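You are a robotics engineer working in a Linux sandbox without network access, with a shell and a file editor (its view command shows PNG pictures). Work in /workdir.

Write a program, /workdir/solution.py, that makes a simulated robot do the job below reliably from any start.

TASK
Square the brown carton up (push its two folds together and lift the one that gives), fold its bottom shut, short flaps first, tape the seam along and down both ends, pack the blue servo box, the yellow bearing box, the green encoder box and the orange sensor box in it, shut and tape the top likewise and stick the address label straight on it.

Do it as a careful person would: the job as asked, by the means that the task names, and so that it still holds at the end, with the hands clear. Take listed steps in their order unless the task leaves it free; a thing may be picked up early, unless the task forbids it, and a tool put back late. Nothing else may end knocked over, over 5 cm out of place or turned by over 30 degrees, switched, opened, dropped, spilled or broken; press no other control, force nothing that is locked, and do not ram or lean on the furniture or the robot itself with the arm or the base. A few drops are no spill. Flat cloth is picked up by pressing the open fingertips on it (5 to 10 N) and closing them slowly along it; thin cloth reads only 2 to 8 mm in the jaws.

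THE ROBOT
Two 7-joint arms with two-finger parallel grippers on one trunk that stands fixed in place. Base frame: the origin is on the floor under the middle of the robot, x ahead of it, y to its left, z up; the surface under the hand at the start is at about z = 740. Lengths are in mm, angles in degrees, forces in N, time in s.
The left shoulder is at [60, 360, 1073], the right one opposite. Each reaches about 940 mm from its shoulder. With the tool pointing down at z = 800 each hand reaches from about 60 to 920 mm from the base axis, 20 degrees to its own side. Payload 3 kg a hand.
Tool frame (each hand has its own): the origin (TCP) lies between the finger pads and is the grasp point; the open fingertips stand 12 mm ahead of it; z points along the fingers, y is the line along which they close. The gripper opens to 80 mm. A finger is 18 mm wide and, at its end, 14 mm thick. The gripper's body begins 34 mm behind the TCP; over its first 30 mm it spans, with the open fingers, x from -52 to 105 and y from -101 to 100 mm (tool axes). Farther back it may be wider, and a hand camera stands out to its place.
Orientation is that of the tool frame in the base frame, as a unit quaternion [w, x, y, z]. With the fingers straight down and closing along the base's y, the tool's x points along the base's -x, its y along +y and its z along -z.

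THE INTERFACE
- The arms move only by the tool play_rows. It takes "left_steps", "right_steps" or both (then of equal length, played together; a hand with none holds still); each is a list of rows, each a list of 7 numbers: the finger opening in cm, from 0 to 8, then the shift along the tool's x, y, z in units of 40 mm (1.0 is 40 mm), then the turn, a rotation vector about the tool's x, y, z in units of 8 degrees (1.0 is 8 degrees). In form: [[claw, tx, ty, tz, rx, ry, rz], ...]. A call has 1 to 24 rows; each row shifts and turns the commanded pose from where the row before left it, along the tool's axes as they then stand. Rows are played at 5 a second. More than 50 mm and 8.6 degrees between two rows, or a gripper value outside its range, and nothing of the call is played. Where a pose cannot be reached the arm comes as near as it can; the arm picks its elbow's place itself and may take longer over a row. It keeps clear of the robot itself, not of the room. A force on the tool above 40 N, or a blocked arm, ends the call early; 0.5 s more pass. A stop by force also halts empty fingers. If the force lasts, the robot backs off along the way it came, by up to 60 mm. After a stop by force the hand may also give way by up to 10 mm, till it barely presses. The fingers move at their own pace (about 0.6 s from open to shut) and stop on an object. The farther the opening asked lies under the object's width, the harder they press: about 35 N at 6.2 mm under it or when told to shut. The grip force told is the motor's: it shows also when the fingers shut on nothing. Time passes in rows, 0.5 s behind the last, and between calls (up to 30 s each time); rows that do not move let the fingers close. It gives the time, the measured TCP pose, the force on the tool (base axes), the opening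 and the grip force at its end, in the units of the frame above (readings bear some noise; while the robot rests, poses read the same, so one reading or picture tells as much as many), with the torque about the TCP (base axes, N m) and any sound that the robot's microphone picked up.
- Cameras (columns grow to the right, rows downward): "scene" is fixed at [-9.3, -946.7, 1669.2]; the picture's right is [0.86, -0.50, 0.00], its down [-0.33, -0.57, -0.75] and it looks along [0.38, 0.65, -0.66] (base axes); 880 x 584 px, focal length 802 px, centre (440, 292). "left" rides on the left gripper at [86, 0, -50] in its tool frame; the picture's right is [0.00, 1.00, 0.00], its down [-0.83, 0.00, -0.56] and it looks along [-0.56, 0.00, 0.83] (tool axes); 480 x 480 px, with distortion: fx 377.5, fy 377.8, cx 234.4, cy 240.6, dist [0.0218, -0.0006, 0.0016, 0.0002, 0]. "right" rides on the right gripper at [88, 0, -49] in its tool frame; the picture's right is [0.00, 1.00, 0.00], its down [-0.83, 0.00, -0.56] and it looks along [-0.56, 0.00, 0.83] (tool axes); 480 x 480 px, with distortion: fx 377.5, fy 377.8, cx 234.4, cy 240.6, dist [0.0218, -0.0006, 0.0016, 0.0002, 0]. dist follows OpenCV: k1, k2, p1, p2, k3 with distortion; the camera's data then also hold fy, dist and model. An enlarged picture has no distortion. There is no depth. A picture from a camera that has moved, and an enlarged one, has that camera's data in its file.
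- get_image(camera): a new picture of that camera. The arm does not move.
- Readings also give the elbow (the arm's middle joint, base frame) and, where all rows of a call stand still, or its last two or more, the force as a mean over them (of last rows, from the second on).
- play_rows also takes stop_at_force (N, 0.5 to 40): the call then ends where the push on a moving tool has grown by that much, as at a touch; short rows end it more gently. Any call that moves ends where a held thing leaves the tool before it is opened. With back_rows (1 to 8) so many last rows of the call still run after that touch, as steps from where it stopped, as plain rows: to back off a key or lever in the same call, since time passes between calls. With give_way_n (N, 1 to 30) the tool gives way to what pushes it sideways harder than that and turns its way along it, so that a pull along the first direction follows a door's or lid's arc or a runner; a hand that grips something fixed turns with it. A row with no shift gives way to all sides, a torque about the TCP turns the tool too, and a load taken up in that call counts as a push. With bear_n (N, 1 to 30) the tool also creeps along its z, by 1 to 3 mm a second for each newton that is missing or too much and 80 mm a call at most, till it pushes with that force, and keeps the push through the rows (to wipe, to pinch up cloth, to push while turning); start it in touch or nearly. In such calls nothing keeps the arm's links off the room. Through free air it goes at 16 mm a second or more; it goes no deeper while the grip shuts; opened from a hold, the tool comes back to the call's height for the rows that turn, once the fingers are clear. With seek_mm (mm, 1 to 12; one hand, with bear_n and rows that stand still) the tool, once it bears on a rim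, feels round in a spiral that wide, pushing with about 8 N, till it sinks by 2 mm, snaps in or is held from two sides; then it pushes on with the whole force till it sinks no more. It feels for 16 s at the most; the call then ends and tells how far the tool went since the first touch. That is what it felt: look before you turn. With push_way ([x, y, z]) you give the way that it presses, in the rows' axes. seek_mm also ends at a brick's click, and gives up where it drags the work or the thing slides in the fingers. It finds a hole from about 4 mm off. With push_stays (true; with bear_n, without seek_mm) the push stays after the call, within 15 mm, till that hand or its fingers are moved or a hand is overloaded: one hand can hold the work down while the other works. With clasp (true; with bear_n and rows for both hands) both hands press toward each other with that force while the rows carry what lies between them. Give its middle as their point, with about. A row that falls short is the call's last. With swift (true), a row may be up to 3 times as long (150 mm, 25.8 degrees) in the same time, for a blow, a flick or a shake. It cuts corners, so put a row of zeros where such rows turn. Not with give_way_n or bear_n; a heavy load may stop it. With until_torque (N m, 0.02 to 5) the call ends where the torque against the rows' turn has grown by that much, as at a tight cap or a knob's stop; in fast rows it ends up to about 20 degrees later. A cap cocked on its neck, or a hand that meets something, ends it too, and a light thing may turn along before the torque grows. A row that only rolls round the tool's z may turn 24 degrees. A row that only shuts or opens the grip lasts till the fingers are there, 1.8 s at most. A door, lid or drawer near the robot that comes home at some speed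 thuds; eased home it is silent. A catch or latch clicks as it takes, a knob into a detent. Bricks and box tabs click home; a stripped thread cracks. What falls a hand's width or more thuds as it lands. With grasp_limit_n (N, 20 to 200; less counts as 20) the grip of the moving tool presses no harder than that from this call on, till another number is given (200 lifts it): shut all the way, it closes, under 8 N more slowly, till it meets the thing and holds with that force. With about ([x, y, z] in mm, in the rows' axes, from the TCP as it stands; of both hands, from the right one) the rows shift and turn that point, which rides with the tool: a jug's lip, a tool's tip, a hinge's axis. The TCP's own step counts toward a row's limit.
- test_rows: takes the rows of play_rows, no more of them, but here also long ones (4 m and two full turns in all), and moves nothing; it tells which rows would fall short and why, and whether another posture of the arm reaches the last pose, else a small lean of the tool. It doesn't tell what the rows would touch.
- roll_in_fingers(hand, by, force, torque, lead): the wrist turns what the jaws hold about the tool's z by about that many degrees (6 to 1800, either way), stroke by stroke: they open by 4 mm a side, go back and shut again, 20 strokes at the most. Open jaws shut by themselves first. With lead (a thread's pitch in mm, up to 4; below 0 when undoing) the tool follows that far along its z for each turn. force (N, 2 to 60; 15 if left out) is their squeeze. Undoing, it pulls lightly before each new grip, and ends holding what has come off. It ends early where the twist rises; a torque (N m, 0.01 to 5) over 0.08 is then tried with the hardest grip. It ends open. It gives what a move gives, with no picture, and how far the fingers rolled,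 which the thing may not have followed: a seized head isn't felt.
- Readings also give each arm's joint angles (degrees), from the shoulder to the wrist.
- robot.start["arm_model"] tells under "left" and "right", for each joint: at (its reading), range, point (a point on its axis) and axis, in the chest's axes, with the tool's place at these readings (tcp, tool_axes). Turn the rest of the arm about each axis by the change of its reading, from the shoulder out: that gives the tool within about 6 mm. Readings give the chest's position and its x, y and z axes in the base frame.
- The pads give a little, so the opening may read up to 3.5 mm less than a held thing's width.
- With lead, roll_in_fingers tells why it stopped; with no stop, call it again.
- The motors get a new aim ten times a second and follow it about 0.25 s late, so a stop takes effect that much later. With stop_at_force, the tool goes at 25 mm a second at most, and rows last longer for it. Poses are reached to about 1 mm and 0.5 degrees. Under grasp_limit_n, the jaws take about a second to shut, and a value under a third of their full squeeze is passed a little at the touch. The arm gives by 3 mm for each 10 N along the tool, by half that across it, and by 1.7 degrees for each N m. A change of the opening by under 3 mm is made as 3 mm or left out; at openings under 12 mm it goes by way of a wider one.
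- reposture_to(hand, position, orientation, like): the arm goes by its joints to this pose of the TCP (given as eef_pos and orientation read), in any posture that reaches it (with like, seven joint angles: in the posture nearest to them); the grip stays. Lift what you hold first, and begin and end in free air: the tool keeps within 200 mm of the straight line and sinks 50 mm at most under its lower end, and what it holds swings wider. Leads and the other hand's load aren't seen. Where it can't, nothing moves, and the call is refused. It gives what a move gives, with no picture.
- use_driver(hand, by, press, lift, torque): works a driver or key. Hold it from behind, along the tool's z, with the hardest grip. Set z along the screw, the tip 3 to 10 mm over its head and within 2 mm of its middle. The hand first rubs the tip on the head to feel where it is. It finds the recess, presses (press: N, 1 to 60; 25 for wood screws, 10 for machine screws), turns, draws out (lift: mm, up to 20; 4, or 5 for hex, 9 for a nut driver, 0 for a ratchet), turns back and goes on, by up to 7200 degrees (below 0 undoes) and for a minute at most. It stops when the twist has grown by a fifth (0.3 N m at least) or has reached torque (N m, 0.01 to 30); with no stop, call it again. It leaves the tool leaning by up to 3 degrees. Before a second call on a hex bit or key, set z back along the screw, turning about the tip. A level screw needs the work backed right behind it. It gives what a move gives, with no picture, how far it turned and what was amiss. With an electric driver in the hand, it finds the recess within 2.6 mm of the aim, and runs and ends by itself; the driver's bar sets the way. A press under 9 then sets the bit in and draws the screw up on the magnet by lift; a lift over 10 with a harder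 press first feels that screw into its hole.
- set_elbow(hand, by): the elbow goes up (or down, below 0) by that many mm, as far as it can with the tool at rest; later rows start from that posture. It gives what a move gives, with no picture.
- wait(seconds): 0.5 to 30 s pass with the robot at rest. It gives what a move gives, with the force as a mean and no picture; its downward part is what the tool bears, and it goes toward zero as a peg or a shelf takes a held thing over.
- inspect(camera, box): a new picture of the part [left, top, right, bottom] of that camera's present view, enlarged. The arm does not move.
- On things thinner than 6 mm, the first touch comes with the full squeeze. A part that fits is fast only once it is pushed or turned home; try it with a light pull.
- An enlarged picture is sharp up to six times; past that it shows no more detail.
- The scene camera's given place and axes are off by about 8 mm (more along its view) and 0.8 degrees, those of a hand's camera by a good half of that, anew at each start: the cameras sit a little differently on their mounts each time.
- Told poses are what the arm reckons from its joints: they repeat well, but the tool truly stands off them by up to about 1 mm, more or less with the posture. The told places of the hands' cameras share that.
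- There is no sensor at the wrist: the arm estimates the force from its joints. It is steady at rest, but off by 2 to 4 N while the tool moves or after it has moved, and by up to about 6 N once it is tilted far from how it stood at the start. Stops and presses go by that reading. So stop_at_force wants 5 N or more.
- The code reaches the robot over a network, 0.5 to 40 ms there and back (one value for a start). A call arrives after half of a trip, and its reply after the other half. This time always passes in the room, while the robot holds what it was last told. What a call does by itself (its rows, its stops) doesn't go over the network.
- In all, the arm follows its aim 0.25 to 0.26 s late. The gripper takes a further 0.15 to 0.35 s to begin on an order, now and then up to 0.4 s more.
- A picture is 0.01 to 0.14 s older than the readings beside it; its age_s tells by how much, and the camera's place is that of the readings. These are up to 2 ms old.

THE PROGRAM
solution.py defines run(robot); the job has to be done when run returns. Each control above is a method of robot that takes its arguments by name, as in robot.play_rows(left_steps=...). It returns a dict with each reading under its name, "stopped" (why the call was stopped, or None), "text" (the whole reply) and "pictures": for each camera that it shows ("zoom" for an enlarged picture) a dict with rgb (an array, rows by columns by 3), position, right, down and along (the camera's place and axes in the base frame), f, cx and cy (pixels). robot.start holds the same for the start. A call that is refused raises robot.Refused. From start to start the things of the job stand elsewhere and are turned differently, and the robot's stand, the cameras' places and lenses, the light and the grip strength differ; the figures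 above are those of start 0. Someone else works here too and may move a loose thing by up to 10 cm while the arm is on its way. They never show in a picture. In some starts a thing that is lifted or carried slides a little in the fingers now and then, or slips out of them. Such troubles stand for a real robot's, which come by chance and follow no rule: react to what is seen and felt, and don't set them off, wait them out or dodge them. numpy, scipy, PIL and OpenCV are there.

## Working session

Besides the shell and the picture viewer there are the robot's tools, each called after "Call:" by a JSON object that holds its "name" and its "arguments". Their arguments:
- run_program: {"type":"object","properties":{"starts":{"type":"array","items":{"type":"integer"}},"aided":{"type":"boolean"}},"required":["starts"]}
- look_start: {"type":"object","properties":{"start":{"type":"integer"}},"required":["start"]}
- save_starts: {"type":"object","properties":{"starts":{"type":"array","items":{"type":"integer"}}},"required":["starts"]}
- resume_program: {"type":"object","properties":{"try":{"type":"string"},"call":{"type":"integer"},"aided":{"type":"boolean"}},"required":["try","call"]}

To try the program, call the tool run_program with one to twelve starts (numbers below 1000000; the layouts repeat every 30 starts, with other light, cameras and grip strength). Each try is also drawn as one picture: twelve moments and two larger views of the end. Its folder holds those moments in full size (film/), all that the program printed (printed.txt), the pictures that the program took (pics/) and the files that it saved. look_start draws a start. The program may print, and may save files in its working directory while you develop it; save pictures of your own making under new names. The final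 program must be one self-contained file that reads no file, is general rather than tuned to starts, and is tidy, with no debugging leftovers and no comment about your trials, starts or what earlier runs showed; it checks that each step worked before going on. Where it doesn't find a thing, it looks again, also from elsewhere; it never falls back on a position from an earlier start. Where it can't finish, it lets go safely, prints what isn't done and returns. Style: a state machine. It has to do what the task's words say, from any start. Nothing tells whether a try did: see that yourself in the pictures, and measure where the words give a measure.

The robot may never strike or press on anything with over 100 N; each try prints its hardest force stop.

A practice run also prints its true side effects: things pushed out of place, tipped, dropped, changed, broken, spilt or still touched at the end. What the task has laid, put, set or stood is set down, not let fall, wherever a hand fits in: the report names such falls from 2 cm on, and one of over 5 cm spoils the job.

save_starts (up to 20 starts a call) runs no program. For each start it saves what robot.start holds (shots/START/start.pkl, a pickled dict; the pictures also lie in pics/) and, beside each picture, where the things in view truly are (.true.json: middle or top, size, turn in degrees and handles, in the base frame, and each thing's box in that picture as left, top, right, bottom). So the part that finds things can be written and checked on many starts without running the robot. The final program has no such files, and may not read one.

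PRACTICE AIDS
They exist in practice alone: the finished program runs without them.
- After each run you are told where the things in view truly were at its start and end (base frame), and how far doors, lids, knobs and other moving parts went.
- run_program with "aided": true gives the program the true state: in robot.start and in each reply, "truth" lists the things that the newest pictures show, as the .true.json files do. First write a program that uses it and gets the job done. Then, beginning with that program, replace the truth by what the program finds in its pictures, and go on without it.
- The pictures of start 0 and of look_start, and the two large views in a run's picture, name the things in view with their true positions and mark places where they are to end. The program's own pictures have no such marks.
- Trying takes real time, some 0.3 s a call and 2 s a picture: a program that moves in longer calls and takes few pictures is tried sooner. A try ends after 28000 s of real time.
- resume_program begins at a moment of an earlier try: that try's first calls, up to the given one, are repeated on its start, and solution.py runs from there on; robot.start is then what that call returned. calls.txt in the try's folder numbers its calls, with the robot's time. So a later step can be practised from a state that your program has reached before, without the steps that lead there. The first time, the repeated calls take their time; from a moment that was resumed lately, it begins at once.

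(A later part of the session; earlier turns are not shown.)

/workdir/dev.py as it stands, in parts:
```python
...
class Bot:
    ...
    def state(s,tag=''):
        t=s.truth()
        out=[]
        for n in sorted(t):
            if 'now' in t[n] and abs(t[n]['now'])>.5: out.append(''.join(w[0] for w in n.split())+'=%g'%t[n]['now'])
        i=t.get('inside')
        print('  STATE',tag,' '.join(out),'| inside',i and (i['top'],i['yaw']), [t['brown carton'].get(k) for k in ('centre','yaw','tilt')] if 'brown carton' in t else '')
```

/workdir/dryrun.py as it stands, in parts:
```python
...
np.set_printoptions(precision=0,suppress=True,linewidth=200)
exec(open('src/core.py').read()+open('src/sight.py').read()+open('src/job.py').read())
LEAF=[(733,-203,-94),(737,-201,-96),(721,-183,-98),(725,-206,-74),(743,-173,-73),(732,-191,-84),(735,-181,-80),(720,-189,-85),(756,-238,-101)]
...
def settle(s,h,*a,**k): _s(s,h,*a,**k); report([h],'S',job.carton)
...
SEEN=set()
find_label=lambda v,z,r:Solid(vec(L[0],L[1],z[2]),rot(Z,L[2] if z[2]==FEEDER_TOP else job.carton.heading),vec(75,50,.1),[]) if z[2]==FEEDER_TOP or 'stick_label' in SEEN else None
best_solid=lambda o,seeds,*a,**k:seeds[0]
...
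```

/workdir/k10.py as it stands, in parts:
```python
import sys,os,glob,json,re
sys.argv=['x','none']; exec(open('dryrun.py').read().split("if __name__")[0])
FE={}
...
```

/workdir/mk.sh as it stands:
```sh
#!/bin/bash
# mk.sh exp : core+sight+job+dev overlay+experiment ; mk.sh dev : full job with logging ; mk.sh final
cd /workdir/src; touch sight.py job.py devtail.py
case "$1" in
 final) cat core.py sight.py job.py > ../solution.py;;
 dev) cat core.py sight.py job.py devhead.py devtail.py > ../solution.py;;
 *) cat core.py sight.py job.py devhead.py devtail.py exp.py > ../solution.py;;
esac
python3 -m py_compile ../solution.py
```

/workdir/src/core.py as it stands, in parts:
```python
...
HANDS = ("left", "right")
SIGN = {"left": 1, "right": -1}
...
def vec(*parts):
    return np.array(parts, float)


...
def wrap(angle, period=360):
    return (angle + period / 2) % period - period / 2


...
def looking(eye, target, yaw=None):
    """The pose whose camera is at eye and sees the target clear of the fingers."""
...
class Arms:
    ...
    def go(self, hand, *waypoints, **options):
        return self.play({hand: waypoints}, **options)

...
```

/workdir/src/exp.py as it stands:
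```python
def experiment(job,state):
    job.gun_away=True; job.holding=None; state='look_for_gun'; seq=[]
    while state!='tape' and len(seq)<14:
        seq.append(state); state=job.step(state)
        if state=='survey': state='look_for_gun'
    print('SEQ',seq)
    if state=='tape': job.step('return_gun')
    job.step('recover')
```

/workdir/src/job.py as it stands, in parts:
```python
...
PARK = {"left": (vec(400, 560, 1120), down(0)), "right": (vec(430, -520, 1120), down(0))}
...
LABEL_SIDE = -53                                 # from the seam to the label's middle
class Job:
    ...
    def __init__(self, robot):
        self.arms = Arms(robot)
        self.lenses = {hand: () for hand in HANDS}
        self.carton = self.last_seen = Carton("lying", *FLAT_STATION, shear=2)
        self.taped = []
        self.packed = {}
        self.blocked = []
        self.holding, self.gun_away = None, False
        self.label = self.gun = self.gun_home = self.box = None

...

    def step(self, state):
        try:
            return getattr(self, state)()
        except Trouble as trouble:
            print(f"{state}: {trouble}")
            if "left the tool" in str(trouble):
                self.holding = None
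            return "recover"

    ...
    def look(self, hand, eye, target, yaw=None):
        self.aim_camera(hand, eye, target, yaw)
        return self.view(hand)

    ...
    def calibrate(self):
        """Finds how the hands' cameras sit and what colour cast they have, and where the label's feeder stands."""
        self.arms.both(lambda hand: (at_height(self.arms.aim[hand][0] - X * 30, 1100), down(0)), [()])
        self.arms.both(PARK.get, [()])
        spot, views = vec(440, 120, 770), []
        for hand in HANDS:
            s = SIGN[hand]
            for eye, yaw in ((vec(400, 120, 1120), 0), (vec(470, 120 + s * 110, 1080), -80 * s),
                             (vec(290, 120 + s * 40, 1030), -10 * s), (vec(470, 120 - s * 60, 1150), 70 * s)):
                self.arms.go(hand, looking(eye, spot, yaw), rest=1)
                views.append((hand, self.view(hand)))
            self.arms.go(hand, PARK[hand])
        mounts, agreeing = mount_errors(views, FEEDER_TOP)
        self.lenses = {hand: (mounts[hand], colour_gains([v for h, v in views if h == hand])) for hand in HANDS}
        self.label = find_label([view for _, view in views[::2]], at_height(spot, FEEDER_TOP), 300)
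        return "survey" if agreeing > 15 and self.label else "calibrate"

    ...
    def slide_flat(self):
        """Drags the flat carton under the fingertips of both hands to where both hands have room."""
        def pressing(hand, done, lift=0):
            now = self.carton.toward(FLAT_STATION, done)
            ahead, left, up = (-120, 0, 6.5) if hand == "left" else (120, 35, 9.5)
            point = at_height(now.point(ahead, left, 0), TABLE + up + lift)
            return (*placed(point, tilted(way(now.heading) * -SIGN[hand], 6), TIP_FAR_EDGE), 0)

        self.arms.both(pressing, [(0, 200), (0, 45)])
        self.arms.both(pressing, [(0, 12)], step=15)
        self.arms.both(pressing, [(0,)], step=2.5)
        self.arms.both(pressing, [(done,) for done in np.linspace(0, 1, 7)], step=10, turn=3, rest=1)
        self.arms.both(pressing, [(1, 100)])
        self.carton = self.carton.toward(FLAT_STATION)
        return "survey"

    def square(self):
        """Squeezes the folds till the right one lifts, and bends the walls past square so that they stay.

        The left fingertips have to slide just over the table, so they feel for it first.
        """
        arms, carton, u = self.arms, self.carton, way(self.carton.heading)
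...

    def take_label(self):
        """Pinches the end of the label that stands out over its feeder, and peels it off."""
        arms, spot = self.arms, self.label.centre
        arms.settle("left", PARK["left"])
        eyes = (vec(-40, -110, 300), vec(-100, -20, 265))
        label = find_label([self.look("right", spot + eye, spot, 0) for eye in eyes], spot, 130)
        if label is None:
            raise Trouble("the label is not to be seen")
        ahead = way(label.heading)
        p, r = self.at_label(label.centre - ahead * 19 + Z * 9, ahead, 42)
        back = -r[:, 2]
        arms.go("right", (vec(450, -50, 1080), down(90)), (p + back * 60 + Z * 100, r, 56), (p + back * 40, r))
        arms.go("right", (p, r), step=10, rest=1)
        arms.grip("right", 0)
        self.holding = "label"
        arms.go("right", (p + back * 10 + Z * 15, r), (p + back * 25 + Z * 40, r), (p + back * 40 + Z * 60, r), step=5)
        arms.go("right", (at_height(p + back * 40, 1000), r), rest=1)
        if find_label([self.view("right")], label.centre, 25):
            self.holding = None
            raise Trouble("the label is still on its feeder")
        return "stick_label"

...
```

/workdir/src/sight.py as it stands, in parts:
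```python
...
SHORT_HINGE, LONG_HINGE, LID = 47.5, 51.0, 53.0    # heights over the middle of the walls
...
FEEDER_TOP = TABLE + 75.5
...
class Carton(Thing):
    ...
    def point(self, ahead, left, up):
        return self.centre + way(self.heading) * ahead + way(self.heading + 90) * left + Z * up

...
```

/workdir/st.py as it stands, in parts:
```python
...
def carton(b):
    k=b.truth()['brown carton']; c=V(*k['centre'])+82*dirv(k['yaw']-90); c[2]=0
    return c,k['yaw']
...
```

```bash
cd /workdir && python3 - <<'E'
p='src/job.py'; s=open(p).read()
def rep(a,b):
    global s
    assert s.count(a)==1,a
    s=s.replace(a,b)
rep('''        self.lenses = {hand: () for hand in HANDS}
''','''        self.lenses = {hand: () for hand in HANDS}
        self.first_looks = itertools.cycle((vec(440, 120, 770), vec(490, 90, 770), vec(470, 160, 770)))
''')
rep('''    def step(self, state):
        try:
            return getattr(self, state)()
        except Trouble as trouble:
''','''    def step(self, state):
        """Runs one state. Whatever goes wrong in it, the hands are lifted clear next."""
        try:
            return getattr(self, state)()
        except Exception as trouble:
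''')
rep('''        spot, views = vec(440, 120, 770), []
        for hand in HANDS:
            s = SIGN[hand]
            for eye, yaw in ((vec(400, 120, 1120), 0), (vec(470, 120 + s * 110, 1080), -80 * s),
                             (vec(290, 120 + s * 40, 1030), -10 * s), (vec(470, 120 - s * 60, 1150), 70 * s)):
                self.arms.go(hand, looking(eye, spot, yaw), rest=1)
''','''        spot, views = next(self.first_looks), []
        for hand, s in SIGN.items():
            for eye, yaw in ((vec(-40, 0, 350), 0), (vec(30, 110 * s, 310), -80 * s),
                             (vec(-150, 40 * s, 260), -10 * s), (vec(30, -60 * s, 380), 70 * s)):
                self.arms.go(hand, looking(spot + eye, spot, yaw), rest=1)
''')
rep('''    def take_label(self):
        """Pinches the end of the label that stands out over its feeder, and peels it off."""
        arms, spot = self.arms, self.label.centre
        arms.settle("left", PARK["left"])
        eyes = (vec(-40, -110, 300), vec(-100, -20, 265))
        label = find_label([self.look("right", spot + eye, spot, 0) for eye in eyes], spot, 130)
        if label is None:
''','''    def see_label(self, spot, reach):
        """Looks for the label round a spot; if need be again from elsewhere."""
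        self.arms.settle("left", PARK["left"])
        for eyes in ((vec(-40, -110, 300), vec(-100, -20, 265)), (vec(-80, -40, 300), vec(10, -130, 300))):
            label = find_label([self.look("right", spot + eye, spot, 0) for eye in eyes], spot, reach)
            if label:
                return label
        return None

    def take_label(self):
        """Pinches the end of the label that stands out over its feeder, and peels it off."""
        arms, label = self.arms, self.see_label(self.label.centre, 130)
        if label is None:
''')
rep('''        carton = self.carton
        spot = carton.point(0, LABEL_SIDE, LID)
        eyes = (vec(-80, -40, 300), vec(10, -130, 300))
        label = find_label([self.look("right", spot + eye, spot, 0) for eye in eyes], spot, 70)
        if label is None:
            return "take_label"
        askew = abs(wrap(label.heading - carton.heading, 180))
''','''        label = self.see_label(self.carton.point(0, LABEL_SIDE, LID), 70)
        if label is None:
            return "take_label"
        askew = abs(wrap(label.heading - self.carton.heading, 180))
''')
open(p,'w').write(s)
p='dryrun.py'; s=open(p).read()
rep("if z[2]==FEEDER_TOP or 'stick_label' in SEEN else None","if (z[2]==FEEDER_TOP or 'stick_label' in SEEN) and r!=25 else None")
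open(p,'w').write(s)
E
time python3 dryrun.py 2>&1 | tail -90
```

```text
  roll:1258 r [ 212. -391.  953.] q [-18, 6, -23, 154, 21, 108, -70] butt=45
  roll:1258 r [ 320. -301. 1184.] q [-12, -18, -7, 137, 43, 130, 29] butt=45
== return_gun t=278
  return_gun:1198 r [ 406. -556.  770.] q [-51, 21, 21, 158, 17, -5, -53] gun=3
  return_gun:1201 r [ 444. -552. 1040.] q [-14, -8, -8, 130, -10, 76, -23] gun=3
== check_tape t=298
== swing t=308
  swing:1043 l [ 424.  -89. 1010.] q [-13, 6, 62, 130, 17, 31, -55]  DRIFT
== stand_upright t=323
  clasp_and_turn:1011 r [ 405. -296.  854.] q [-21, 29, -2, 143, 67, 94, -18] gun=7
  clasp_and_turn:1012 r [ 405. -308.  854.] q [-22, 29, -3, 142, 66, 95, -18] gun=7
== stand_upright t=358
  clasp_and_turn:1002 Sl [ 445.  -64. 1067.] q [13, 5, 18, 134, 103, 72, 110] lim=9
  clasp_and_turn:1003 l [ 445. -100.  877.] q [17, 34, 17, 124, 106, 70, 89] board=12
  clasp_and_turn:1007 r [ 417. -297.  834.] q [-19, 26, -2, 145, 72, 84, -12] gun=12
  clasp_and_turn:1011 l [ 417. -113.  821.] q [25, 36, 15, 128, 127, 63, -13] board=7
  clasp_and_turn:1011 r [ 417. -297.  821.] q [-19, 29, -2, 144, 72, 84, -13] gun=0
  clasp_and_turn:1012 l [ 417. -102.  821.] q [24, 35, 15, 130, 127, 64, -13] board=7
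  clasp_and_turn:1012 r [ 417. -308.  821.] q [-20, 29, -3, 143, 71, 84, -13] gun=0
== spread_long_flaps t=393
  spread_long_flaps:1141 l [ 440. -145.  917.] q [49, 21, 3, 118, 16, 30, -51] arms=54
  spread_long_flaps:1141 r [ 440. -265.  917.] q [1, -11, 10, 158, 31, 34, -104] arms=54
== count_boxes t=409
== pick_box t=409
   grip ['green'] side -2 width 62 room 138
  pick_box:1361 r [350. 181. 779.] q [77, 38, -13, 114, -60, 29, -56] board=10
  pick_box:1368 r [350. 181. 839.] q [76, 30, -10, 117, -56, 33, -62] board=10
== stow_box t=434
== count_boxes t=458
== pick_box t=470
   grip ['blue'] side -2 width 70 room 136
== stow_box t=491
== count_boxes t=521
== pick_box t=533
   grip ['orange'] side -2 width 48 room 44
  pick_box:1361 r [346.  87. 781.] q [67, 29, -6, 129, -80, 29, -42] board=12
  pick_box:1368 r [346.  87. 841.] q [65, 20, -4, 133, -72, 31, -52] board=12
== stow_box t=553
== count_boxes t=576
== pick_box t=588
   grip ['yellow'] side -2 width 52 room 42
  pick_box:1361 r [431.  84. 773.] q [63, 35, -12, 121, -79, 22, -49] board=4
  pick_box:1368 r [431.  84. 833.] q [61, 26, -10, 125, -72, 25, -58] board=4
== stow_box t=609
== count_boxes t=638
== steer t=657
  steer:1060 r [ 526. -128.  976.] q [1, 3, 25, 131, -2, 47, -102] arms=32
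== fold_short_flap t=671
== fold_short_flap t=696
== fold_long_flaps t=721
  fold_long_flaps:1124 l [ 411. -165.  869.] q [37, 27, 16, 122, -39, 12, 37] arms=44
  fold_long_flaps:1124 r [ 469. -235.  869.] q [4, 7, 7, 143, 27, 44, -140] arms=44
  fold_long_flaps:1125 l [ 409. -163.  854.] q [39, 29, 13, 122, -40, 10, 38] arms=46
  fold_long_flaps:1125 r [ 471. -237.  854.] q [4, 9, 7, 143, 27, 42, -141] arms=46
  fold_long_flaps:1127 l [347. -89. 985.] q [26, -3, 31, 143, -5, 17, 12] arms=47
  fold_long_flaps:1127 r [ 533. -311.  985.] q [-1, 2, 2, 128, 18, 66, -140] arms=47
== look_for_gun t=743
== take_gun t=751
  grip_gun:1180 r [ 406. -556.  769.] q [-51, 21, 19, 158, 6, -6, -44] gun=3
  take_gun:1190 r [ 522. -545.  919.] q [-12, 32, -4, 98, -14, 98, -17] gun=3
== tape t=764
  tape:1264 Sl [ 331. -213. 1008.] q [75, 20, -10, 102, -5, 61, 109] arms=56
  tape:1265 l [ 370. -259.  922.] q [73, 36, -9, 90, -3, 57, 107] arms=42
  roll:1258 r [ 543. -113.  976.] q [-24, 37, 35, 106, 46, 92, 35] arms=59 leaf=11
  roll:1258 r [ 529. -125.  976.] q [-25, 35, 35, 109, 46, 92, 33] arms=58 leaf=14
  roll:1258 r [ 526. -128. 1021.] q [-26, 29, 35, 110, 49, 96, 35] arms=59
  roll:1258 r [ 484. -163. 1030.] q [-31, 20, 35, 120, 51, 99, 17] arms=37
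  tape:1272 l [ 370. -259.  882.] q [73, 39, -9, 91, -3, 53, 107] arms=37
  tape:1274 l [ 400. -153.  875.] q [65, 26, -16, 128, -51, -7, 55] arms=44
  roll:1258 r [ 409. -226. 1021.] q [-37, 9, 31, 134, 49, 104, -1] arms=25
  tape:1277 Sr [ 409. -226. 1021.] q [-4, 7, -2, 134, 51, 107, -3] arms=24 carton=-58
  roll:1258 r [ 261. -350.  977.] q [-16, 1, -14, 152, 29, 108, -44] arms=24
  roll:1258 r [ 208. -394.  894.] q [-23, 19, -16, 151, 22, 100, -83] butt=46
  roll:1258 r [ 220. -385.  858.] q [-22, 26, -14, 149, 25, 96, -83] butt=45
  roll:1258 r [ 212. -391.  874.] q [-22, 22, -16, 150, 23, 97, -77] butt=46
  roll:1258 r [ 320. -301. 1106.] q [-10, -12, -9, 142, 39, 121, 20] butt=45
== return_gun t=826
  return_gun:1198 r [ 406. -556.  770.] q [-51, 21, 22, 158, 18, -5, -54] gun=3
  return_gun:1201 r [ 444. -552. 1040.] q [-13, -8, -9, 130, -11, 76, -23] gun=3
== check_tape t=845
== check_label t=856
== take_label t=869
  take_label:1436 r [527. 110. 833.] q [43, 35, 7, 110, -95, 37, 40] board=-1
  take_label:1439 r [497. 110. 919.] q [42, 23, 11, 118, -86, 39, 32] board=-1
== stick_label t=888
== check_label t=929
The carton is packed, taped and labelled.
== recover t=938
== withdraw t=944
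t=946
real	0m18.717s
user	0m18.584s
sys	0m0.152s
```

```bash
cd /workdir && FROM='job.step("calibrate"); job.step("calibrate"); job.step("calibrate")' python3 dryrun.py calibrate 2>&1 | tail -50; FROM='
job.step("calibrate"); job.carton=Carton("upright",*TAPE_STATION,flaps=TAPED_DOWN)
find_label=lambda *a:None
job.step("check_label"); job.step("take_label")' python3 dryrun.py check_label,take_label 2>&1 | tail -30
```

```text
== calibrate t=0
  calibrate:843 l [ 561.  201. 1100.] q [12, -5, 5, 120, 0, 65, 17] 
  calibrate:843 r [ 554. -281. 1100.] q [5, -9, 4, 125, 1, 64, 9] 
  calibrate:844 l [ 400.  560. 1120.] q [-6, -31, -21, 140, -11, 70, -20] 
  calibrate:844 r [ 430. -520. 1120.] q [-8, -28, -14, 139, -7, 69, -17] 
  calibrate:849 l [ 467.  120. 1045.] q [15, -2, 12, 122, 9, 76, 24] 
  calibrate:849 l [ 475.  149. 1021.] q [16, -5, 11, 130, 1, 66, -54] 
  calibrate:849 l [380. 142. 989.] q [14, -26, 22, 158, 15, 40, 13] 
  calibrate:849 l [ 484.  126. 1076.] q [-2, -8, 23, 126, 23, 70, 83] 
  calibrate:851 l [ 400.  560. 1120.] q [-13, -30, -15, 140, -8, 69, -23] 
  calibrate:849 r [ 467.  120. 1045.] q [24, 25, 26, 89, 3, 80, 49] 
  calibrate:849 r [ 475.   91. 1021.] q [16, 24, 35, 97, -9, 74, -27] 
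  calibrate:849 r [380.  98. 989.] q [25, 6, 31, 127, -7, 42, 51] 
  calibrate:849 r [ 484.  114. 1076.] q [23, 16, 23, 100, 15, 65, 110] lim=9
  calibrate:851 r [ 430. -520. 1120.] q [-2, -29, -19, 139, -10, 69, -15] 
== calibrate t=32
  calibrate:843 l [ 370.  560. 1100.] q [-14, -35, -16, 146, -10, 68, -24] 
  calibrate:843 r [ 400. -520. 1100.] q [-4, -34, -19, 145, -11, 68, -15] 
  calibrate:844 l [ 400.  560. 1120.] q [-13, -30, -15, 140, -8, 69, -23] 
  calibrate:844 r [ 430. -520. 1120.] q [-2, -29, -19, 139, -10, 69, -15] 
  calibrate:849 l [ 517.   90. 1045.] q [10, 8, 18, 110, 6, 78, 27] 
  calibrate:849 l [ 525.  119. 1021.] q [7, 5, 21, 118, -2, 68, -52] 
  calibrate:849 l [430. 112. 989.] q [7, -15, 27, 149, 12, 39, 15] 
  calibrate:849 l [ 534.   96. 1076.] q [-2, 3, 26, 115, 19, 70, 87] 
  calibrate:851 l [ 400.  560. 1120.] q [-16, -30, -12, 140, -7, 69, -25] 
  calibrate:849 r [ 517.   90. 1045.] q [28, 27, 17, 84, 5, 83, 42] 
  calibrate:849 r [ 525.   61. 1021.] q [20, 25, 26, 93, -8, 76, -34] 
  calibrate:849 r [430.  68. 989.] q [28, 6, 22, 126, -5, 42, 43] 
  calibrate:849 r [ 534.   84. 1076.] q [26, 19, 14, 95, 16, 69, 104] 
  calibrate:851 r [ 430. -520. 1120.] q [2, -30, -22, 139, -11, 70, -13] 
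== calibrate t=63
  calibrate:843 l [ 370.  560. 1100.] q [-18, -34, -13, 146, -8, 67, -26] 
  calibrate:843 r [ 400. -520. 1100.] q [0, -35, -22, 145, -13, 68, -13] 
  calibrate:844 l [ 400.  560. 1120.] q [-16, -30, -12, 140, -7, 69, -25] 
  calibrate:844 r [ 430. -520. 1120.] q [2, -30, -22, 139, -11, 70, -13] 
  calibrate:849 l [ 497.  160. 1045.] q [3, 0, 19, 120, 7, 77, 19] 
  calibrate:849 l [ 505.  189. 1021.] q [4, -3, 18, 127, 0, 66, -59] 
  calibrate:849 l [410. 182. 989.] q [3, -25, 26, 157, 18, 41, 3] 
  calibrate:849 l [ 514.  166. 1076.] q [-13, -5, 29, 123, 21, 72, 78] 
  calibrate:851 l [ 400.  560. 1120.] q [-22, -29, -8, 140, -4, 69, -27] 
  calibrate:849 r [ 497.  160. 1045.] q [35, 35, 16, 72, 5, 86, 48] 
  calibrate:849 r [ 505.  131. 1021.] q [27, 32, 25, 83, -9, 79, -28] 
  calibrate:849 r [410. 138. 989.] q [38, 13, 18, 116, -9, 45, 51] 
  calibrate:849 r [ 514.  154. 1076.] q [35, 24, 10, 86, 16, 69, 110] lim=8
  calibrate:851 r [ 430. -520. 1120.] q [8, -31, -27, 139, -15, 70, -11] 
t=94
== calibrate t=0
== check_label t=32
  see_label:1420 Sl [ 400.  560. 1120.] q [-30, -29, 0, 140, 0, 69, -30] 
  aim_camera:826 Sr [ 502. -325. 1076.] q [-2, -7, -1, 124, 18, 83, -12] 
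  aim_camera:827 r [ 502. -325. 1076.] q [-2, -7, -1, 124, 18, 83, -12] 
  aim_camera:826 Sr [ 457. -256. 1054.] q [14, -21, -1, 143, 5, 62, 10] 
  aim_camera:827 r [ 457. -256. 1054.] q [14, -21, -1, 143, 6, 62, 10] 
  aim_camera:826 Sr [ 471. -272. 1081.] q [10, -17, -1, 134, 9, 72, 4] 
  aim_camera:827 r [ 471. -272. 1081.] q [10, -17, -1, 134, 9, 72, 4] 
  aim_camera:826 Sr [ 539. -337. 1069.] q [-6, 6, 1, 110, 18, 94, -14] 
  aim_camera:827 r [ 539. -337. 1069.] q [-6, 6, 1, 110, 18, 94, -15] 
== take_label t=43
  see_label:1420 Sl [ 400.  560. 1120.] q [-30, -29, 0, 140, 0, 69, -30] 
  aim_camera:826 Sr [ 582.   26. 1046.] q [23, 23, 7, 92, 24, 73, 18] 
  aim_camera:827 r [ 582.   26. 1046.] q [23, 23, 7, 92, 24, 73, 18] 
  aim_camera:826 Sr [ 538.   94. 1024.] q [40, 22, 2, 96, 6, 63, 39] 
  aim_camera:827 r [ 538.   94. 1024.] q [40, 22, 2, 96, 6, 63, 39] 
  aim_camera:826 Sr [ 552.   79. 1051.] q [35, 22, 4, 91, 11, 71, 34] 
  aim_camera:827 r [ 552.   79. 1051.] q [35, 22, 4, 91, 11, 71, 34] 
  aim_camera:826 Sr [ 620.   13. 1039.] q [17, 35, 11, 76, 25, 86, 16] 
  aim_camera:827 r [ 620.   13. 1039.] q [17, 35, 11, 76, 25, 86, 16] 
take_label: the label is not to be seen
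t=54
```

```bash
cd /workdir && ./mk.sh final && cp solution.py old/final_088.py && for f in core sight job; do cp src/$f.py old/${f}_088.py; done; wc solution.py; grep -n "open(\|truth\|pickle\|imwrite\|save" solution.py; awk 'length>132' solution.py | wc -l
```

```text
 1479  9340 74585 solution.py
0
```

Call:
{"name": "run_program", "arguments": {"starts": [132,133,134,135,136,137,138,139,140,141,142,143]}}

```text
start 132: the program ran to its end; ended at 1221 s after 596 calls; force stops 0; side effects: none; picture: runs/088_start132/film.png
truly, at the start (base frame, mm): blue servo box middle [423.0, 156.0, 769.0], turned -87.0 degrees; brown carton inside top [389.0, -130.0, 823.0], turned -109.0 degrees; yellow bearing box middle [427.0, 61.0, 763.0], turned -87.0 degrees; green encoder box middle [337.0, 152.0, 766.0], turned -87.0 degrees; orange sensor box middle [341.0, 57.0, 767.0], turned -87.0 degrees; address label middle [540.0, 128.0, 815.0], turned -80.0 degrees; brown carton back top flap middle [466.0, -325.0, 751.0], turned to 0.0 degrees (shut 90.0, open 0.0); brown carton back wall middle [380.0, -295.0, 751.0], turned to 178.0 degrees (shut 90.0, open 0.0); brown carton front top flap middle [518.0, -174.0, 742.0], turned to 0.0 degrees (shut 90.0, open 0.0); brown carton right top flap middle [453.0, -352.0, 745.0], turned to -0.0 degrees (shut 90.0, open 0.0); brown carton left top flap middle [524.0, -144.0, 748.0], turned to 0.0 degrees (shut 90.0, open 0.0); brown carton right wall middle [370.0, -324.0, 745.0], turned to 2.0 degrees (shut 90.0, open 0.0); brown carton left wall middle [441.0, -116.0, 748.0], turned to 2.0 degrees (shut 90.0, open 0.0); label feeder middle [585.0, 136.0, 777.0], turned -80.0 degrees; brown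 carton back bottom flap middle [293.0, -266.0, 751.0], turned to 0.0 degrees (shut 90.0, open 0.0); brown carton right bottom flap middle [287.0, -295.0, 745.0], turned to -0.0 degrees (shut 90.0, open 0.0)
truly, at the end (base frame, mm): brown carton middle [392.0, -134.0, 792.0], turned 38.0 degrees; address label middle [473.0, -238.0, 845.0], turned 130.0 degrees; red tape gun middle [446.0, -518.0, 769.0], turned 0.0 degrees; green hose plug middle [406.0, 492.0, 756.0], turned 0.0 degrees; blue hose plug middle [365.0, 492.0, 756.0], turned 0.0 degrees; red hose plug middle [447.0, 492.0, 756.0], turned 0.0 degrees; yellow hose plug middle [324.0, 492.0, 756.0], turned 0.0 degrees; brown carton left top flap middle [387.0, -240.0, 839.0], turned to 90.4 degrees (shut 90.0, open 0.0); brown carton back top flap middle [471.0, -227.0, 843.0], turned to 90.1 degrees (shut 90.0, open 0.0); hose board middle [380.0, 720.0, 744.0], turned -90.0 degrees; brown carton left wall middle [356.0, -266.0, 792.0], turned to 88.2 degrees (shut 90.0, open 0.0); brown carton back wall middle [497.0, -259.0, 792.0], turned to 91.8 degrees (shut 90.0, open 0.0); air test panel middle [563.0, 720.0, 761.0], turned -90.0 degrees
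truly, parts that move: brown carton back top flap turns from 90 (shut) to 0 (open) degrees: 0 at the start, -94.2 to 90.3 on the way, 90.1 at the end; brown carton back wall turns from 90 (shut) to 0 (open) degrees: 178 at the start, 45 to 178 on the way, 91.8 at the end; brown carton front top flap turns from 90 (shut) to 0 (open) degrees: 0 at the start, -93.5 to 90.3 on the way, 90.3 at the end; brown carton right top flap turns from 90 (shut) to 0 (open) degrees: -0 at the start, -0 to 151.7 on the way, 90.1 at the end; brown carton left top flap turns from 90 (shut) to 0 (open) degrees: 0 at the start, 0 to 152.1 on the way, 90.4 at the end; brown carton right wall turns from 90 (shut) to 0 (open) degrees: 2 at the start, 2 to 135 on the way, 88.2 at the end; brown carton left wall turns from 90 (shut) to 0 (open) degrees: 2 at the start, 2 to 135 on the way, 88.2 at the end; brown carton back bottom flap turns from 90 (shut) to 0 (open) degrees: 0 at the start, 0 to 90.3 on the way, 90 at the end
take_label: the label is still on its feeder
The carton is packed, taped and labelled.

start 133: the program ran to its end; ended at 1173 s after 558 calls; force stops 0; side effects: none; picture: runs/088_start133/film.png
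truly, at the start (base frame, mm): blue servo box middle [438.0, 183.0, 769.0], turned -97.0 degrees; brown carton inside top [352.0, -102.0, 823.0], turned -82.0 degrees; yellow bearing box middle [427.0, 89.0, 763.0], turned -97.0 degrees; green encoder box middle [353.0, 193.0, 766.0], turned -97.0 degrees; orange sensor box middle [342.0, 99.0, 767.0], turned -97.0 degrees; address label middle [545.0, 112.0, 815.0], turned -73.0 degrees; brown carton back top flap middle [508.0, -242.0, 751.0], turned to 0.0 degrees (shut 90.0, open 0.0); brown carton back wall middle [417.0, -254.0, 751.0], turned to 178.0 degrees (shut 90.0, open 0.0); brown carton right top flap middle [508.0, -273.0, 745.0], turned to -0.0 degrees (shut 90.0, open 0.0); brown carton right wall middle [421.0, -284.0, 745.0], turned to 2.0 degrees (shut 90.0, open 0.0); carton leaflet middle [725.0, -206.0, 873.0], turned -74.0 degrees; brown carton front top flap middle [487.0, -84.0, 742.0], turned to 0.0 degrees (shut 90.0, open 0.0); brown carton back bottom flap middle [327.0, -266.0, 751.0], turned to 0.0 degrees (shut 90.0, open 0.0); brown carton right bottom flap middle [334.0, -296.0, 745.0], turned to -0.0 degrees (shut 90.0, open 0.0); brown carton left top flap middle [479.0, -54.0, 748.0], turned to 0.0 degrees (shut 90.0, open 0.0); brown carton left wall middle [392.0, -66.0, 748.0], turned to 2.0 degrees (shut 90.0, open 0.0)
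truly, at the end (base frame, mm): brown carton middle [388.0, -134.0, 792.0], turned 39.0 degrees; address label middle [471.0, -240.0, 845.0], turned 128.0 degrees; red tape gun middle [428.0, -535.0, 769.0], turned 0.0 degrees; brown carton left top flap middle [385.0, -242.0, 839.0], turned to 90.2 degrees (shut 90.0, open 0.0); brown carton back top flap middle [467.0, -229.0, 843.0], turned to 90.2 degrees (shut 90.0, open 0.0); hose board middle [380.0, 720.0, 744.0], turned -90.0 degrees; brown carton left wall middle [354.0, -268.0, 792.0], turned to 89.4 degrees (shut 90.0, open 0.0); brown carton back wall middle [493.0, -260.0, 792.0], turned to 90.6 degrees (shut 90.0, open 0.0); air test panel middle [563.0, 720.0, 761.0], turned -90.0 degrees
truly, parts that move: brown carton back top flap turns from 90 (shut) to 0 (open) degrees: 0 at the start, -93.7 to 90.3 on the way, 90.2 at the end; brown carton back wall turns from 90 (shut) to 0 (open) degrees: 178 at the start, 45 to 178 on the way, 90.6 at the end; brown carton right top flap turns from 90 (shut) to 0 (open) degrees: -0 at the start, -0.1 to 150.4 on the way, 90 at the end; brown carton right wall turns from 90 (shut) to 0 (open) degrees: 2 at the start, 2 to 135 on the way, 89.4 at the end; brown carton front top flap turns from 90 (shut) to 0 (open) degrees: 0 at the start, -93.9 to 90.3 on the way, 90.3 at the end; brown carton back bottom flap turns from 90 (shut) to 0 (open) degrees: 0 at the start, 0 to 90.3 on the way, 90 at the end; brown carton right bottom flap turns from 90 (shut) to 0 (open) degrees: -0 at the start, -0 to 153.8 on the way, 89.7 at the end; brown carton left top flap turns from 90 (shut) to 0 (open) degrees: 0 at the start, 0 to 151.9 on the way, 90.2 at the end
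The carton is packed, taped and labelled.

start 134: the program ran to its end; ended at 1154 s after 558 calls; force stops 0; side effects: none; picture: runs/088_start134/film.png
truly, at the start (base frame, mm): blue servo box middle [449.0, 181.0, 769.0], turned -95.0 degrees; brown carton inside top [422.0, -86.0, 823.0], turned -104.0 degrees; yellow bearing box middle [441.0, 86.0, 763.0], turned -95.0 degrees; green encoder box middle [363.0, 188.0, 766.0], turned -95.0 degrees; orange sensor box middle [355.0, 93.0, 767.0], turned -95.0 degrees; address label middle [574.0, 120.0, 815.0], turned -77.0 degrees; carton leaflet middle [758.0, -180.0, 873.0], turned -88.0 degrees; label feeder middle [619.0, 130.0, 777.0], turned -77.0 degrees; brown carton back top flap middle [517.0, -273.0, 751.0], turned to 0.0 degrees (shut 90.0, open 0.0); brown carton front top flap middle [554.0, -118.0, 742.0], turned to 0.0 degrees (shut 90.0, open 0.0); brown carton right top flap middle [506.0, -302.0, 745.0], turned to -0.0 degrees (shut 90.0, open 0.0); brown carton left top flap middle [558.0, -88.0, 748.0], turned to 0.0 degrees (shut 90.0, open 0.0); brown carton back wall middle [428.0, -252.0, 751.0], turned to 178.0 degrees (shut 90.0, open 0.0); picking board middle [397.0, 140.0, 744.0], turned -95.0 degrees; brown carton right wall middle [421.0, -281.0, 745.0], turned to 2.0 degrees (shut 90.0, open 0.0); brown carton left wall middle [473.0, -67.0, 748.0], turned to 2.0 degrees (shut 90.0, open 0.0)
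truly, at the end (base frame, mm): brown carton middle [388.0, -130.0, 792.0], turned 40.0 degrees; address label middle [478.0, -231.0, 845.0], turned 130.0 degrees; red tape gun middle [461.0, -541.0, 769.0], turned -27.0 degrees; green hose plug middle [406.0, 492.0, 756.0], turned 0.0 degrees; blue hose plug middle [365.0, 492.0, 756.0], turned 0.0 degrees; red hose plug middle [447.0, 492.0, 756.0], turned 0.0 degrees; yellow hose plug middle [324.0, 492.0, 756.0], turned 0.0 degrees; brown carton left top flap middle [386.0, -236.0, 838.0], turned to 91.5 degrees (shut 90.0, open 0.0); hose board middle [380.0, 720.0, 744.0], turned -90.0 degrees; brown carton back top flap middle [469.0, -222.0, 843.0], turned to 90.2 degrees (shut 90.0, open 0.0); brown carton left wall middle [356.0, -263.0, 792.0], turned to 88.8 degrees (shut 90.0, open 0.0); brown carton back wall middle [495.0, -253.0, 792.0], turned to 91.2 degrees (shut 90.0, open 0.0); air test panel middle [563.0, 720.0, 761.0], turned -90.0 degrees
truly, parts that move: brown carton back top flap turns from 90 (shut) to 0 (open) degrees: 0 at the start, -94.1 to 90.3 on the way, 90.2 at the end; brown carton front top flap turns from 90 (shut) to 0 (open) degrees: 0 at the start, -93.5 to 90.4 on the way, 90.3 at the end; brown carton right top flap turns from 90 (shut) to 0 (open) degrees: -0 at the start, -0.2 to 149.5 on the way, 90.5 at the end; brown carton left top flap turns from 90 (shut) to 0 (open) degrees: 0 at the start, 0 to 154 on the way, 91.5 at the end; brown carton back wall turns from 90 (shut) to 0 (open) degrees: 178 at the start, 45 to 178 on the way, 91.2 at the end; brown carton right wall turns from 90 (shut) to 0 (open) degrees: 2 at the start, 2 to 135 on the way, 88.8 at the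 end; brown carton left wall turns from 90 (shut) to 0 (open) degrees: 2 at the start, 2 to 135 on the way, 88.8 at the end; brown carton left bottom flap turns from 90 (shut) to 0 (open) degrees: 0 at the start, 0 to 150.3 on the way, 89.7 at the end
The carton is packed, taped and labelled.

start 135: the program ran to its end; ended at 1171 s after 558 calls; force stops 0; side effects: none; picture: runs/088_start135/film.png
truly, at the start (base frame, mm): brown carton middle [430.0, -119.0, 742.0], turned -90.0 degrees; blue servo box middle [444.0, 180.0, 769.0], turned -89.0 degrees; brown carton inside top [385.0, -119.0, 823.0], turned -90.0 degrees; yellow bearing box middle [444.0, 85.0, 763.0], turned -89.0 degrees; green encoder box middle [358.0, 179.0, 766.0], turned -89.0 degrees; orange sensor box middle [358.0, 84.0, 767.0], turned -89.0 degrees; address label middle [539.0, 134.0, 815.0], turned -79.0 degrees; carton leaflet middle [743.0, -173.0, 873.0], turned -73.0 degrees; brown carton back top flap middle [521.0, -279.0, 751.0], turned to 0.0 degrees (shut 90.0, open 0.0); label feeder middle [584.0, 143.0, 777.0], turned -79.0 degrees; brown carton front top flap middle [521.0, -119.0, 742.0], turned to 0.0 degrees (shut 90.0, open 0.0); brown carton left top flap middle [517.0, -89.0, 748.0], turned to 0.0 degrees (shut 90.0, open 0.0); brown carton back wall middle [429.0, -279.0, 751.0], turned to 178.0 degrees (shut 90.0, open 0.0); picking board middle [396.0, 135.0, 744.0], turned -89.0 degrees; brown carton left wall middle [430.0, -89.0, 748.0], turned to 2.0 degrees (shut 90.0, open 0.0); brown carton back bottom flap middle [338.0, -279.0, 751.0], turned to 0.0 degrees (shut 90.0, open 0.0)
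truly, at the end (base frame, mm): brown carton middle [389.0, -131.0, 792.0], turned 40.0 degrees; address label middle [480.0, -234.0, 845.0], turned 130.0 degrees; red tape gun middle [462.0, -525.0, 769.0], turned -13.0 degrees; brown carton left top flap middle [387.0, -239.0, 839.0], turned to 90.1 degrees (shut 90.0, open 0.0); brown carton back top flap middle [469.0, -224.0, 843.0], turned to 90.2 degrees (shut 90.0, open 0.0); brown carton left wall middle [356.0, -265.0, 792.0], turned to 89.2 degrees (shut 90.0, open 0.0); brown carton back wall middle [495.0, -256.0, 792.0], turned to 90.8 degrees (shut 90.0, open 0.0)
truly, parts that move: brown carton back top flap turns from 90 (shut) to 0 (open) degrees: 0 at the start, -94 to 90.3 on the way, 90.2 at the end; brown carton front top flap turns from 90 (shut) to 0 (open) degrees: 0 at the start, -93.6 to 90.3 on the way, 90.3 at the end; brown carton left top flap turns from 90 (shut) to 0 (open) degrees: 0 at the start, 0 to 151.7 on the way, 90.1 at the end; brown carton back wall turns from 90 (shut) to 0 (open) degrees: 178 at the start, 45 to 178 on the way, 90.8 at the end; brown carton left wall turns from 90 (shut) to 0 (open) degrees: 2 at the start, 2 to 135 on the way, 89.2 at the end; brown carton back bottom flap turns from 90 (shut) to 0 (open) degrees: 0 at the start, -0.1 to 90.3 on the way, 90 at the end; brown carton left bottom flap turns from 90 (shut) to 0 (open) degrees: 0 at the start, 0 to 150.1 on the way, 89.7 at the end; brown carton front bottom flap turns from 90 (shut) to 0 (open) degrees: 0 at the start, 0 to 90.3 on the way, 90 at the end
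The carton is packed, taped and labelled.

start 136: the program ran to its end; ended at 1154 s after 558 calls; force stops 0; side effects: none; picture: runs/088_start136/film.png
truly, at the start (base frame, mm): blue servo box middle [424.0, 152.0, 769.0], turned -91.0 degrees; brown carton inside top [392.0, -145.0, 823.0], turned -98.0 degrees; yellow bearing box middle [423.0, 57.0, 763.0], turned -91.0 degrees; green encoder box middle [338.0, 153.0, 766.0], turned -91.0 degrees; orange sensor box middle [337.0, 58.0, 767.0], turned -91.0 degrees; address label middle [521.0, 73.0, 815.0], turned -80.0 degrees; brown carton back wall middle [413.0, -310.0, 751.0], turned to 178.0 degrees (shut 90.0, open 0.0); brown carton back top flap middle [503.0, -323.0, 751.0], turned to 0.0 degrees (shut 90.0, open 0.0); label feeder middle [566.0, 81.0, 777.0], turned -80.0 degrees; brown carton right wall middle [409.0, -340.0, 745.0], turned to 2.0 degrees (shut 90.0, open 0.0); brown carton right top flap middle [495.0, -352.0, 745.0], turned to -0.0 degrees (shut 90.0, open 0.0); brown carton back bottom flap middle [323.0, -297.0, 751.0], turned to 0.0 degrees (shut 90.0, open 0.0); brown carton right bottom flap middle [322.0, -327.0, 745.0], turned to -0.0 degrees (shut 90.0, open 0.0); brown carton front top flap middle [526.0, -165.0, 742.0], turned to 0.0 degrees (shut 90.0, open 0.0); brown carton left wall middle [440.0, -122.0, 748.0], turned to 2.0 degrees (shut 90.0, open 0.0); brown carton left top flap middle [527.0, -135.0, 748.0], turned to 0.0 degrees (shut 90.0, open 0.0)
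truly, at the end (base frame, mm): brown carton middle [387.0, -132.0, 792.0], turned 39.0 degrees; address label middle [473.0, -237.0, 845.0], turned 130.0 degrees; red tape gun middle [465.0, -545.0, 769.0], turned 15.0 degrees; green hose plug middle [406.0, 492.0, 756.0], turned 0.0 degrees; blue hose plug middle [365.0, 492.0, 756.0], turned 0.0 degrees; red hose plug middle [447.0, 492.0, 756.0], turned 0.0 degrees; yellow hose plug middle [324.0, 492.0, 756.0], turned 0.0 degrees; brown carton left top flap middle [385.0, -239.0, 837.0], turned to 92.6 degrees (shut 90.0, open 0.0); brown carton back top flap middle [468.0, -225.0, 843.0], turned to 90.3 degrees (shut 90.0, open 0.0); hose board middle [380.0, 720.0, 744.0], turned -90.0 degrees; brown carton left wall middle [354.0, -266.0, 792.0], turned to 88.8 degrees (shut 90.0, open 0.0); brown carton back wall middle [493.0, -257.0, 792.0], turned to 91.2 degrees (shut 90.0, open 0.0); air test panel middle [563.0, 720.0, 761.0], turned -90.0 degrees
truly, parts that move: brown carton back wall turns from 90 (shut) to 0 (open) degrees: 178 at the start, 45 to 178 on the way, 91.2 at the end; brown carton back top flap turns from 90 (shut) to 0 (open) degrees: 0 at the start, -93.7 to 90.4 on the way, 90.3 at the end; brown carton right wall turns from 90 (shut) to 0 (open) degrees: 2 at the start, 2 to 135 on the way, 88.8 at the end; brown carton right top flap turns from 90 (shut) to 0 (open) degrees: -0 at the start, -0.3 to 155.3 on the way, 92.3 at the end; brown carton back bottom flap turns from 90 (shut) to 0 (open) degrees: 0 at the start, -0.1 to 90.3 on the way, 90 at the end; brown carton right bottom flap turns from 90 (shut) to 0 (open) degrees: -0 at the start, -0 to 152.4 on the way, 89.7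 at the end; brown carton front top flap turns from 90 (shut) to 0 (open) degrees: 0 at the start, -93.8 to 90.4 on the way, 90.4 at the end; brown carton left wall turns from 90 (shut) to 0 (open) degrees: 2 at the start, 2 to 135 on the way, 88.8 at the end
The carton is packed, taped and labelled.

start 137: the program ran to its end; ended at 1215 s after 583 calls; force stops 0; side effects: none; picture: runs/088_start137/film.png
truly, at the start (base frame, mm): blue servo box middle [438.0, 165.0, 769.0], turned -103.0 degrees; brown carton inside top [361.0, -139.0, 823.0], turned -88.0 degrees; yellow bearing box middle [417.0, 73.0, 763.0], turned -103.0 degrees; green encoder box middle [354.0, 184.0, 766.0], turned -103.0 degrees; orange sensor box middle [333.0, 91.0, 767.0], turned -103.0 degrees; address label middle [568.0, 90.0, 815.0], turned -83.0 degrees; brown carton back top flap middle [502.0, -294.0, 751.0], turned to 0.0 degrees (shut 90.0, open 0.0); brown carton right top flap middle [499.0, -324.0, 745.0], turned to -0.0 degrees (shut 90.0, open 0.0); brown carton back wall middle [411.0, -297.0, 751.0], turned to 178.0 degrees (shut 90.0, open 0.0); brown carton right wall middle [412.0, -327.0, 745.0], turned to 2.0 degrees (shut 90.0, open 0.0); label feeder middle [613.0, 95.0, 777.0], turned -83.0 degrees; brown carton front top flap middle [496.0, -134.0, 742.0], turned to 0.0 degrees (shut 90.0, open 0.0); brown carton left top flap middle [491.0, -104.0, 748.0], turned to 0.0 degrees (shut 90.0, open 0.0); carton leaflet middle [768.0, -201.0, 873.0], turned -89.0 degrees; brown carton back bottom flap middle [319.0, -300.0, 751.0], turned to 0.0 degrees (shut 90.0, open 0.0); brown carton right bottom flap middle [324.0, -330.0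, 745.0], turned to -0.0 degrees (shut 90.0, open 0.0)
truly, at the end (base frame, mm): brown carton middle [390.0, -130.0, 792.0], turned 39.0 degrees; address label middle [476.0, -236.0, 845.0], turned 130.0 degrees; red tape gun middle [434.0, -544.0, 769.0], turned 17.0 degrees; green hose plug middle [406.0, 492.0, 756.0], turned 0.0 degrees; blue hose plug middle [365.0, 492.0, 756.0], turned 0.0 degrees; red hose plug middle [447.0, 492.0, 756.0], turned 0.0 degrees; yellow hose plug middle [324.0, 492.0, 756.0], turned 0.0 degrees; brown carton left top flap middle [387.0, -237.0, 837.0], turned to 93.5 degrees (shut 90.0, open 0.0); brown carton back top flap middle [470.0, -224.0, 843.0], turned to 90.2 degrees (shut 90.0, open 0.0); hose board middle [380.0, 720.0, 744.0], turned -90.0 degrees; brown carton left wall middle [356.0, -263.0, 792.0], turned to 88.5 degrees (shut 90.0, open 0.0); brown carton back wall middle [496.0, -255.0, 792.0], turned to 91.5 degrees (shut 90.0, open 0.0); air test panel middle [563.0, 720.0, 761.0], turned -90.0 degrees
truly, parts that move: brown carton back top flap turns from 90 (shut) to 0 (open) degrees: 0 at the start, -94.2 to 90.4 on the way, 90.2 at the end; brown carton right top flap turns from 90 (shut) to 0 (open) degrees: -0 at the start, -0 to 147.5 on the way, 91.1 at the end; brown carton back wall turns from 90 (shut) to 0 (open) degrees: 178 at the start, 45 to 178 on the way, 91.5 at the end; brown carton right wall turns from 90 (shut) to 0 (open) degrees: 2 at the start, 2 to 135 on the way, 88.5 at the end; brown carton front top flap turns from 90 (shut) to 0 (open) degrees: 0 at the start, -94 to 90.4 on the way, 90.4 at the end; brown carton left top flap turns from 90 (shut) to 0 (open) degrees: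 0 at the start, 0 to 157.3 on the way, 93.5 at the end; brown carton back bottom flap turns from 90 (shut) to 0 (open) degrees: 0 at the start, -0.1 to 90.3 on the way, 90 at the end; brown carton right bottom flap turns from 90 (shut) to 0 (open) degrees: -0 at the start, -0 to 152.9 on the way, 89.7 at the end
pick_box: it is no longer where it was seen
The carton is packed, taped and labelled.

start 138: the program ran to its end; ended at 1170 s after 558 calls; force stops 0; side effects: none; picture: runs/088_start138/film.png
truly, at the start (base frame, mm): blue servo box middle [425.0, 162.0, 769.0], turned -83.0 degrees; brown carton inside top [413.0, -123.0, 823.0], turned -103.0 degrees; yellow bearing box middle [437.0, 68.0, 763.0], turned -83.0 degrees; green encoder box middle [339.0, 151.0, 766.0], turned -83.0 degrees; orange sensor box middle [351.0, 57.0, 767.0], turned -83.0 degrees; address label middle [558.0, 111.0, 815.0], turned -59.0 degrees; carton leaflet middle [732.0, -191.0, 873.0], turned -84.0 degrees; brown carton back top flap middle [509.0, -310.0, 751.0], turned to 0.0 degrees (shut 90.0, open 0.0); label feeder middle [597.0, 134.0, 777.0], turned -59.0 degrees; brown carton right top flap middle [499.0, -338.0, 745.0], turned to -0.0 degrees (shut 90.0, open 0.0); picking board middle [383.0, 111.0, 744.0], turned -83.0 degrees; red tape gun middle [462.0, -529.0, 769.0], turned 13.0 degrees; brown carton back wall middle [420.0, -289.0, 751.0], turned to 178.0 degrees (shut 90.0, open 0.0); brown carton right wall middle [413.0, -319.0, 745.0], turned to 2.0 degrees (shut 90.0, open 0.0); brown carton front top flap middle [546.0, -154.0, 742.0], turned to 0.0 degrees (shut 90.0, open 0.0); brown carton left top flap middle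 [549.0, -124.0, 748.0], turned to 0.0 degrees (shut 90.0, open 0.0)
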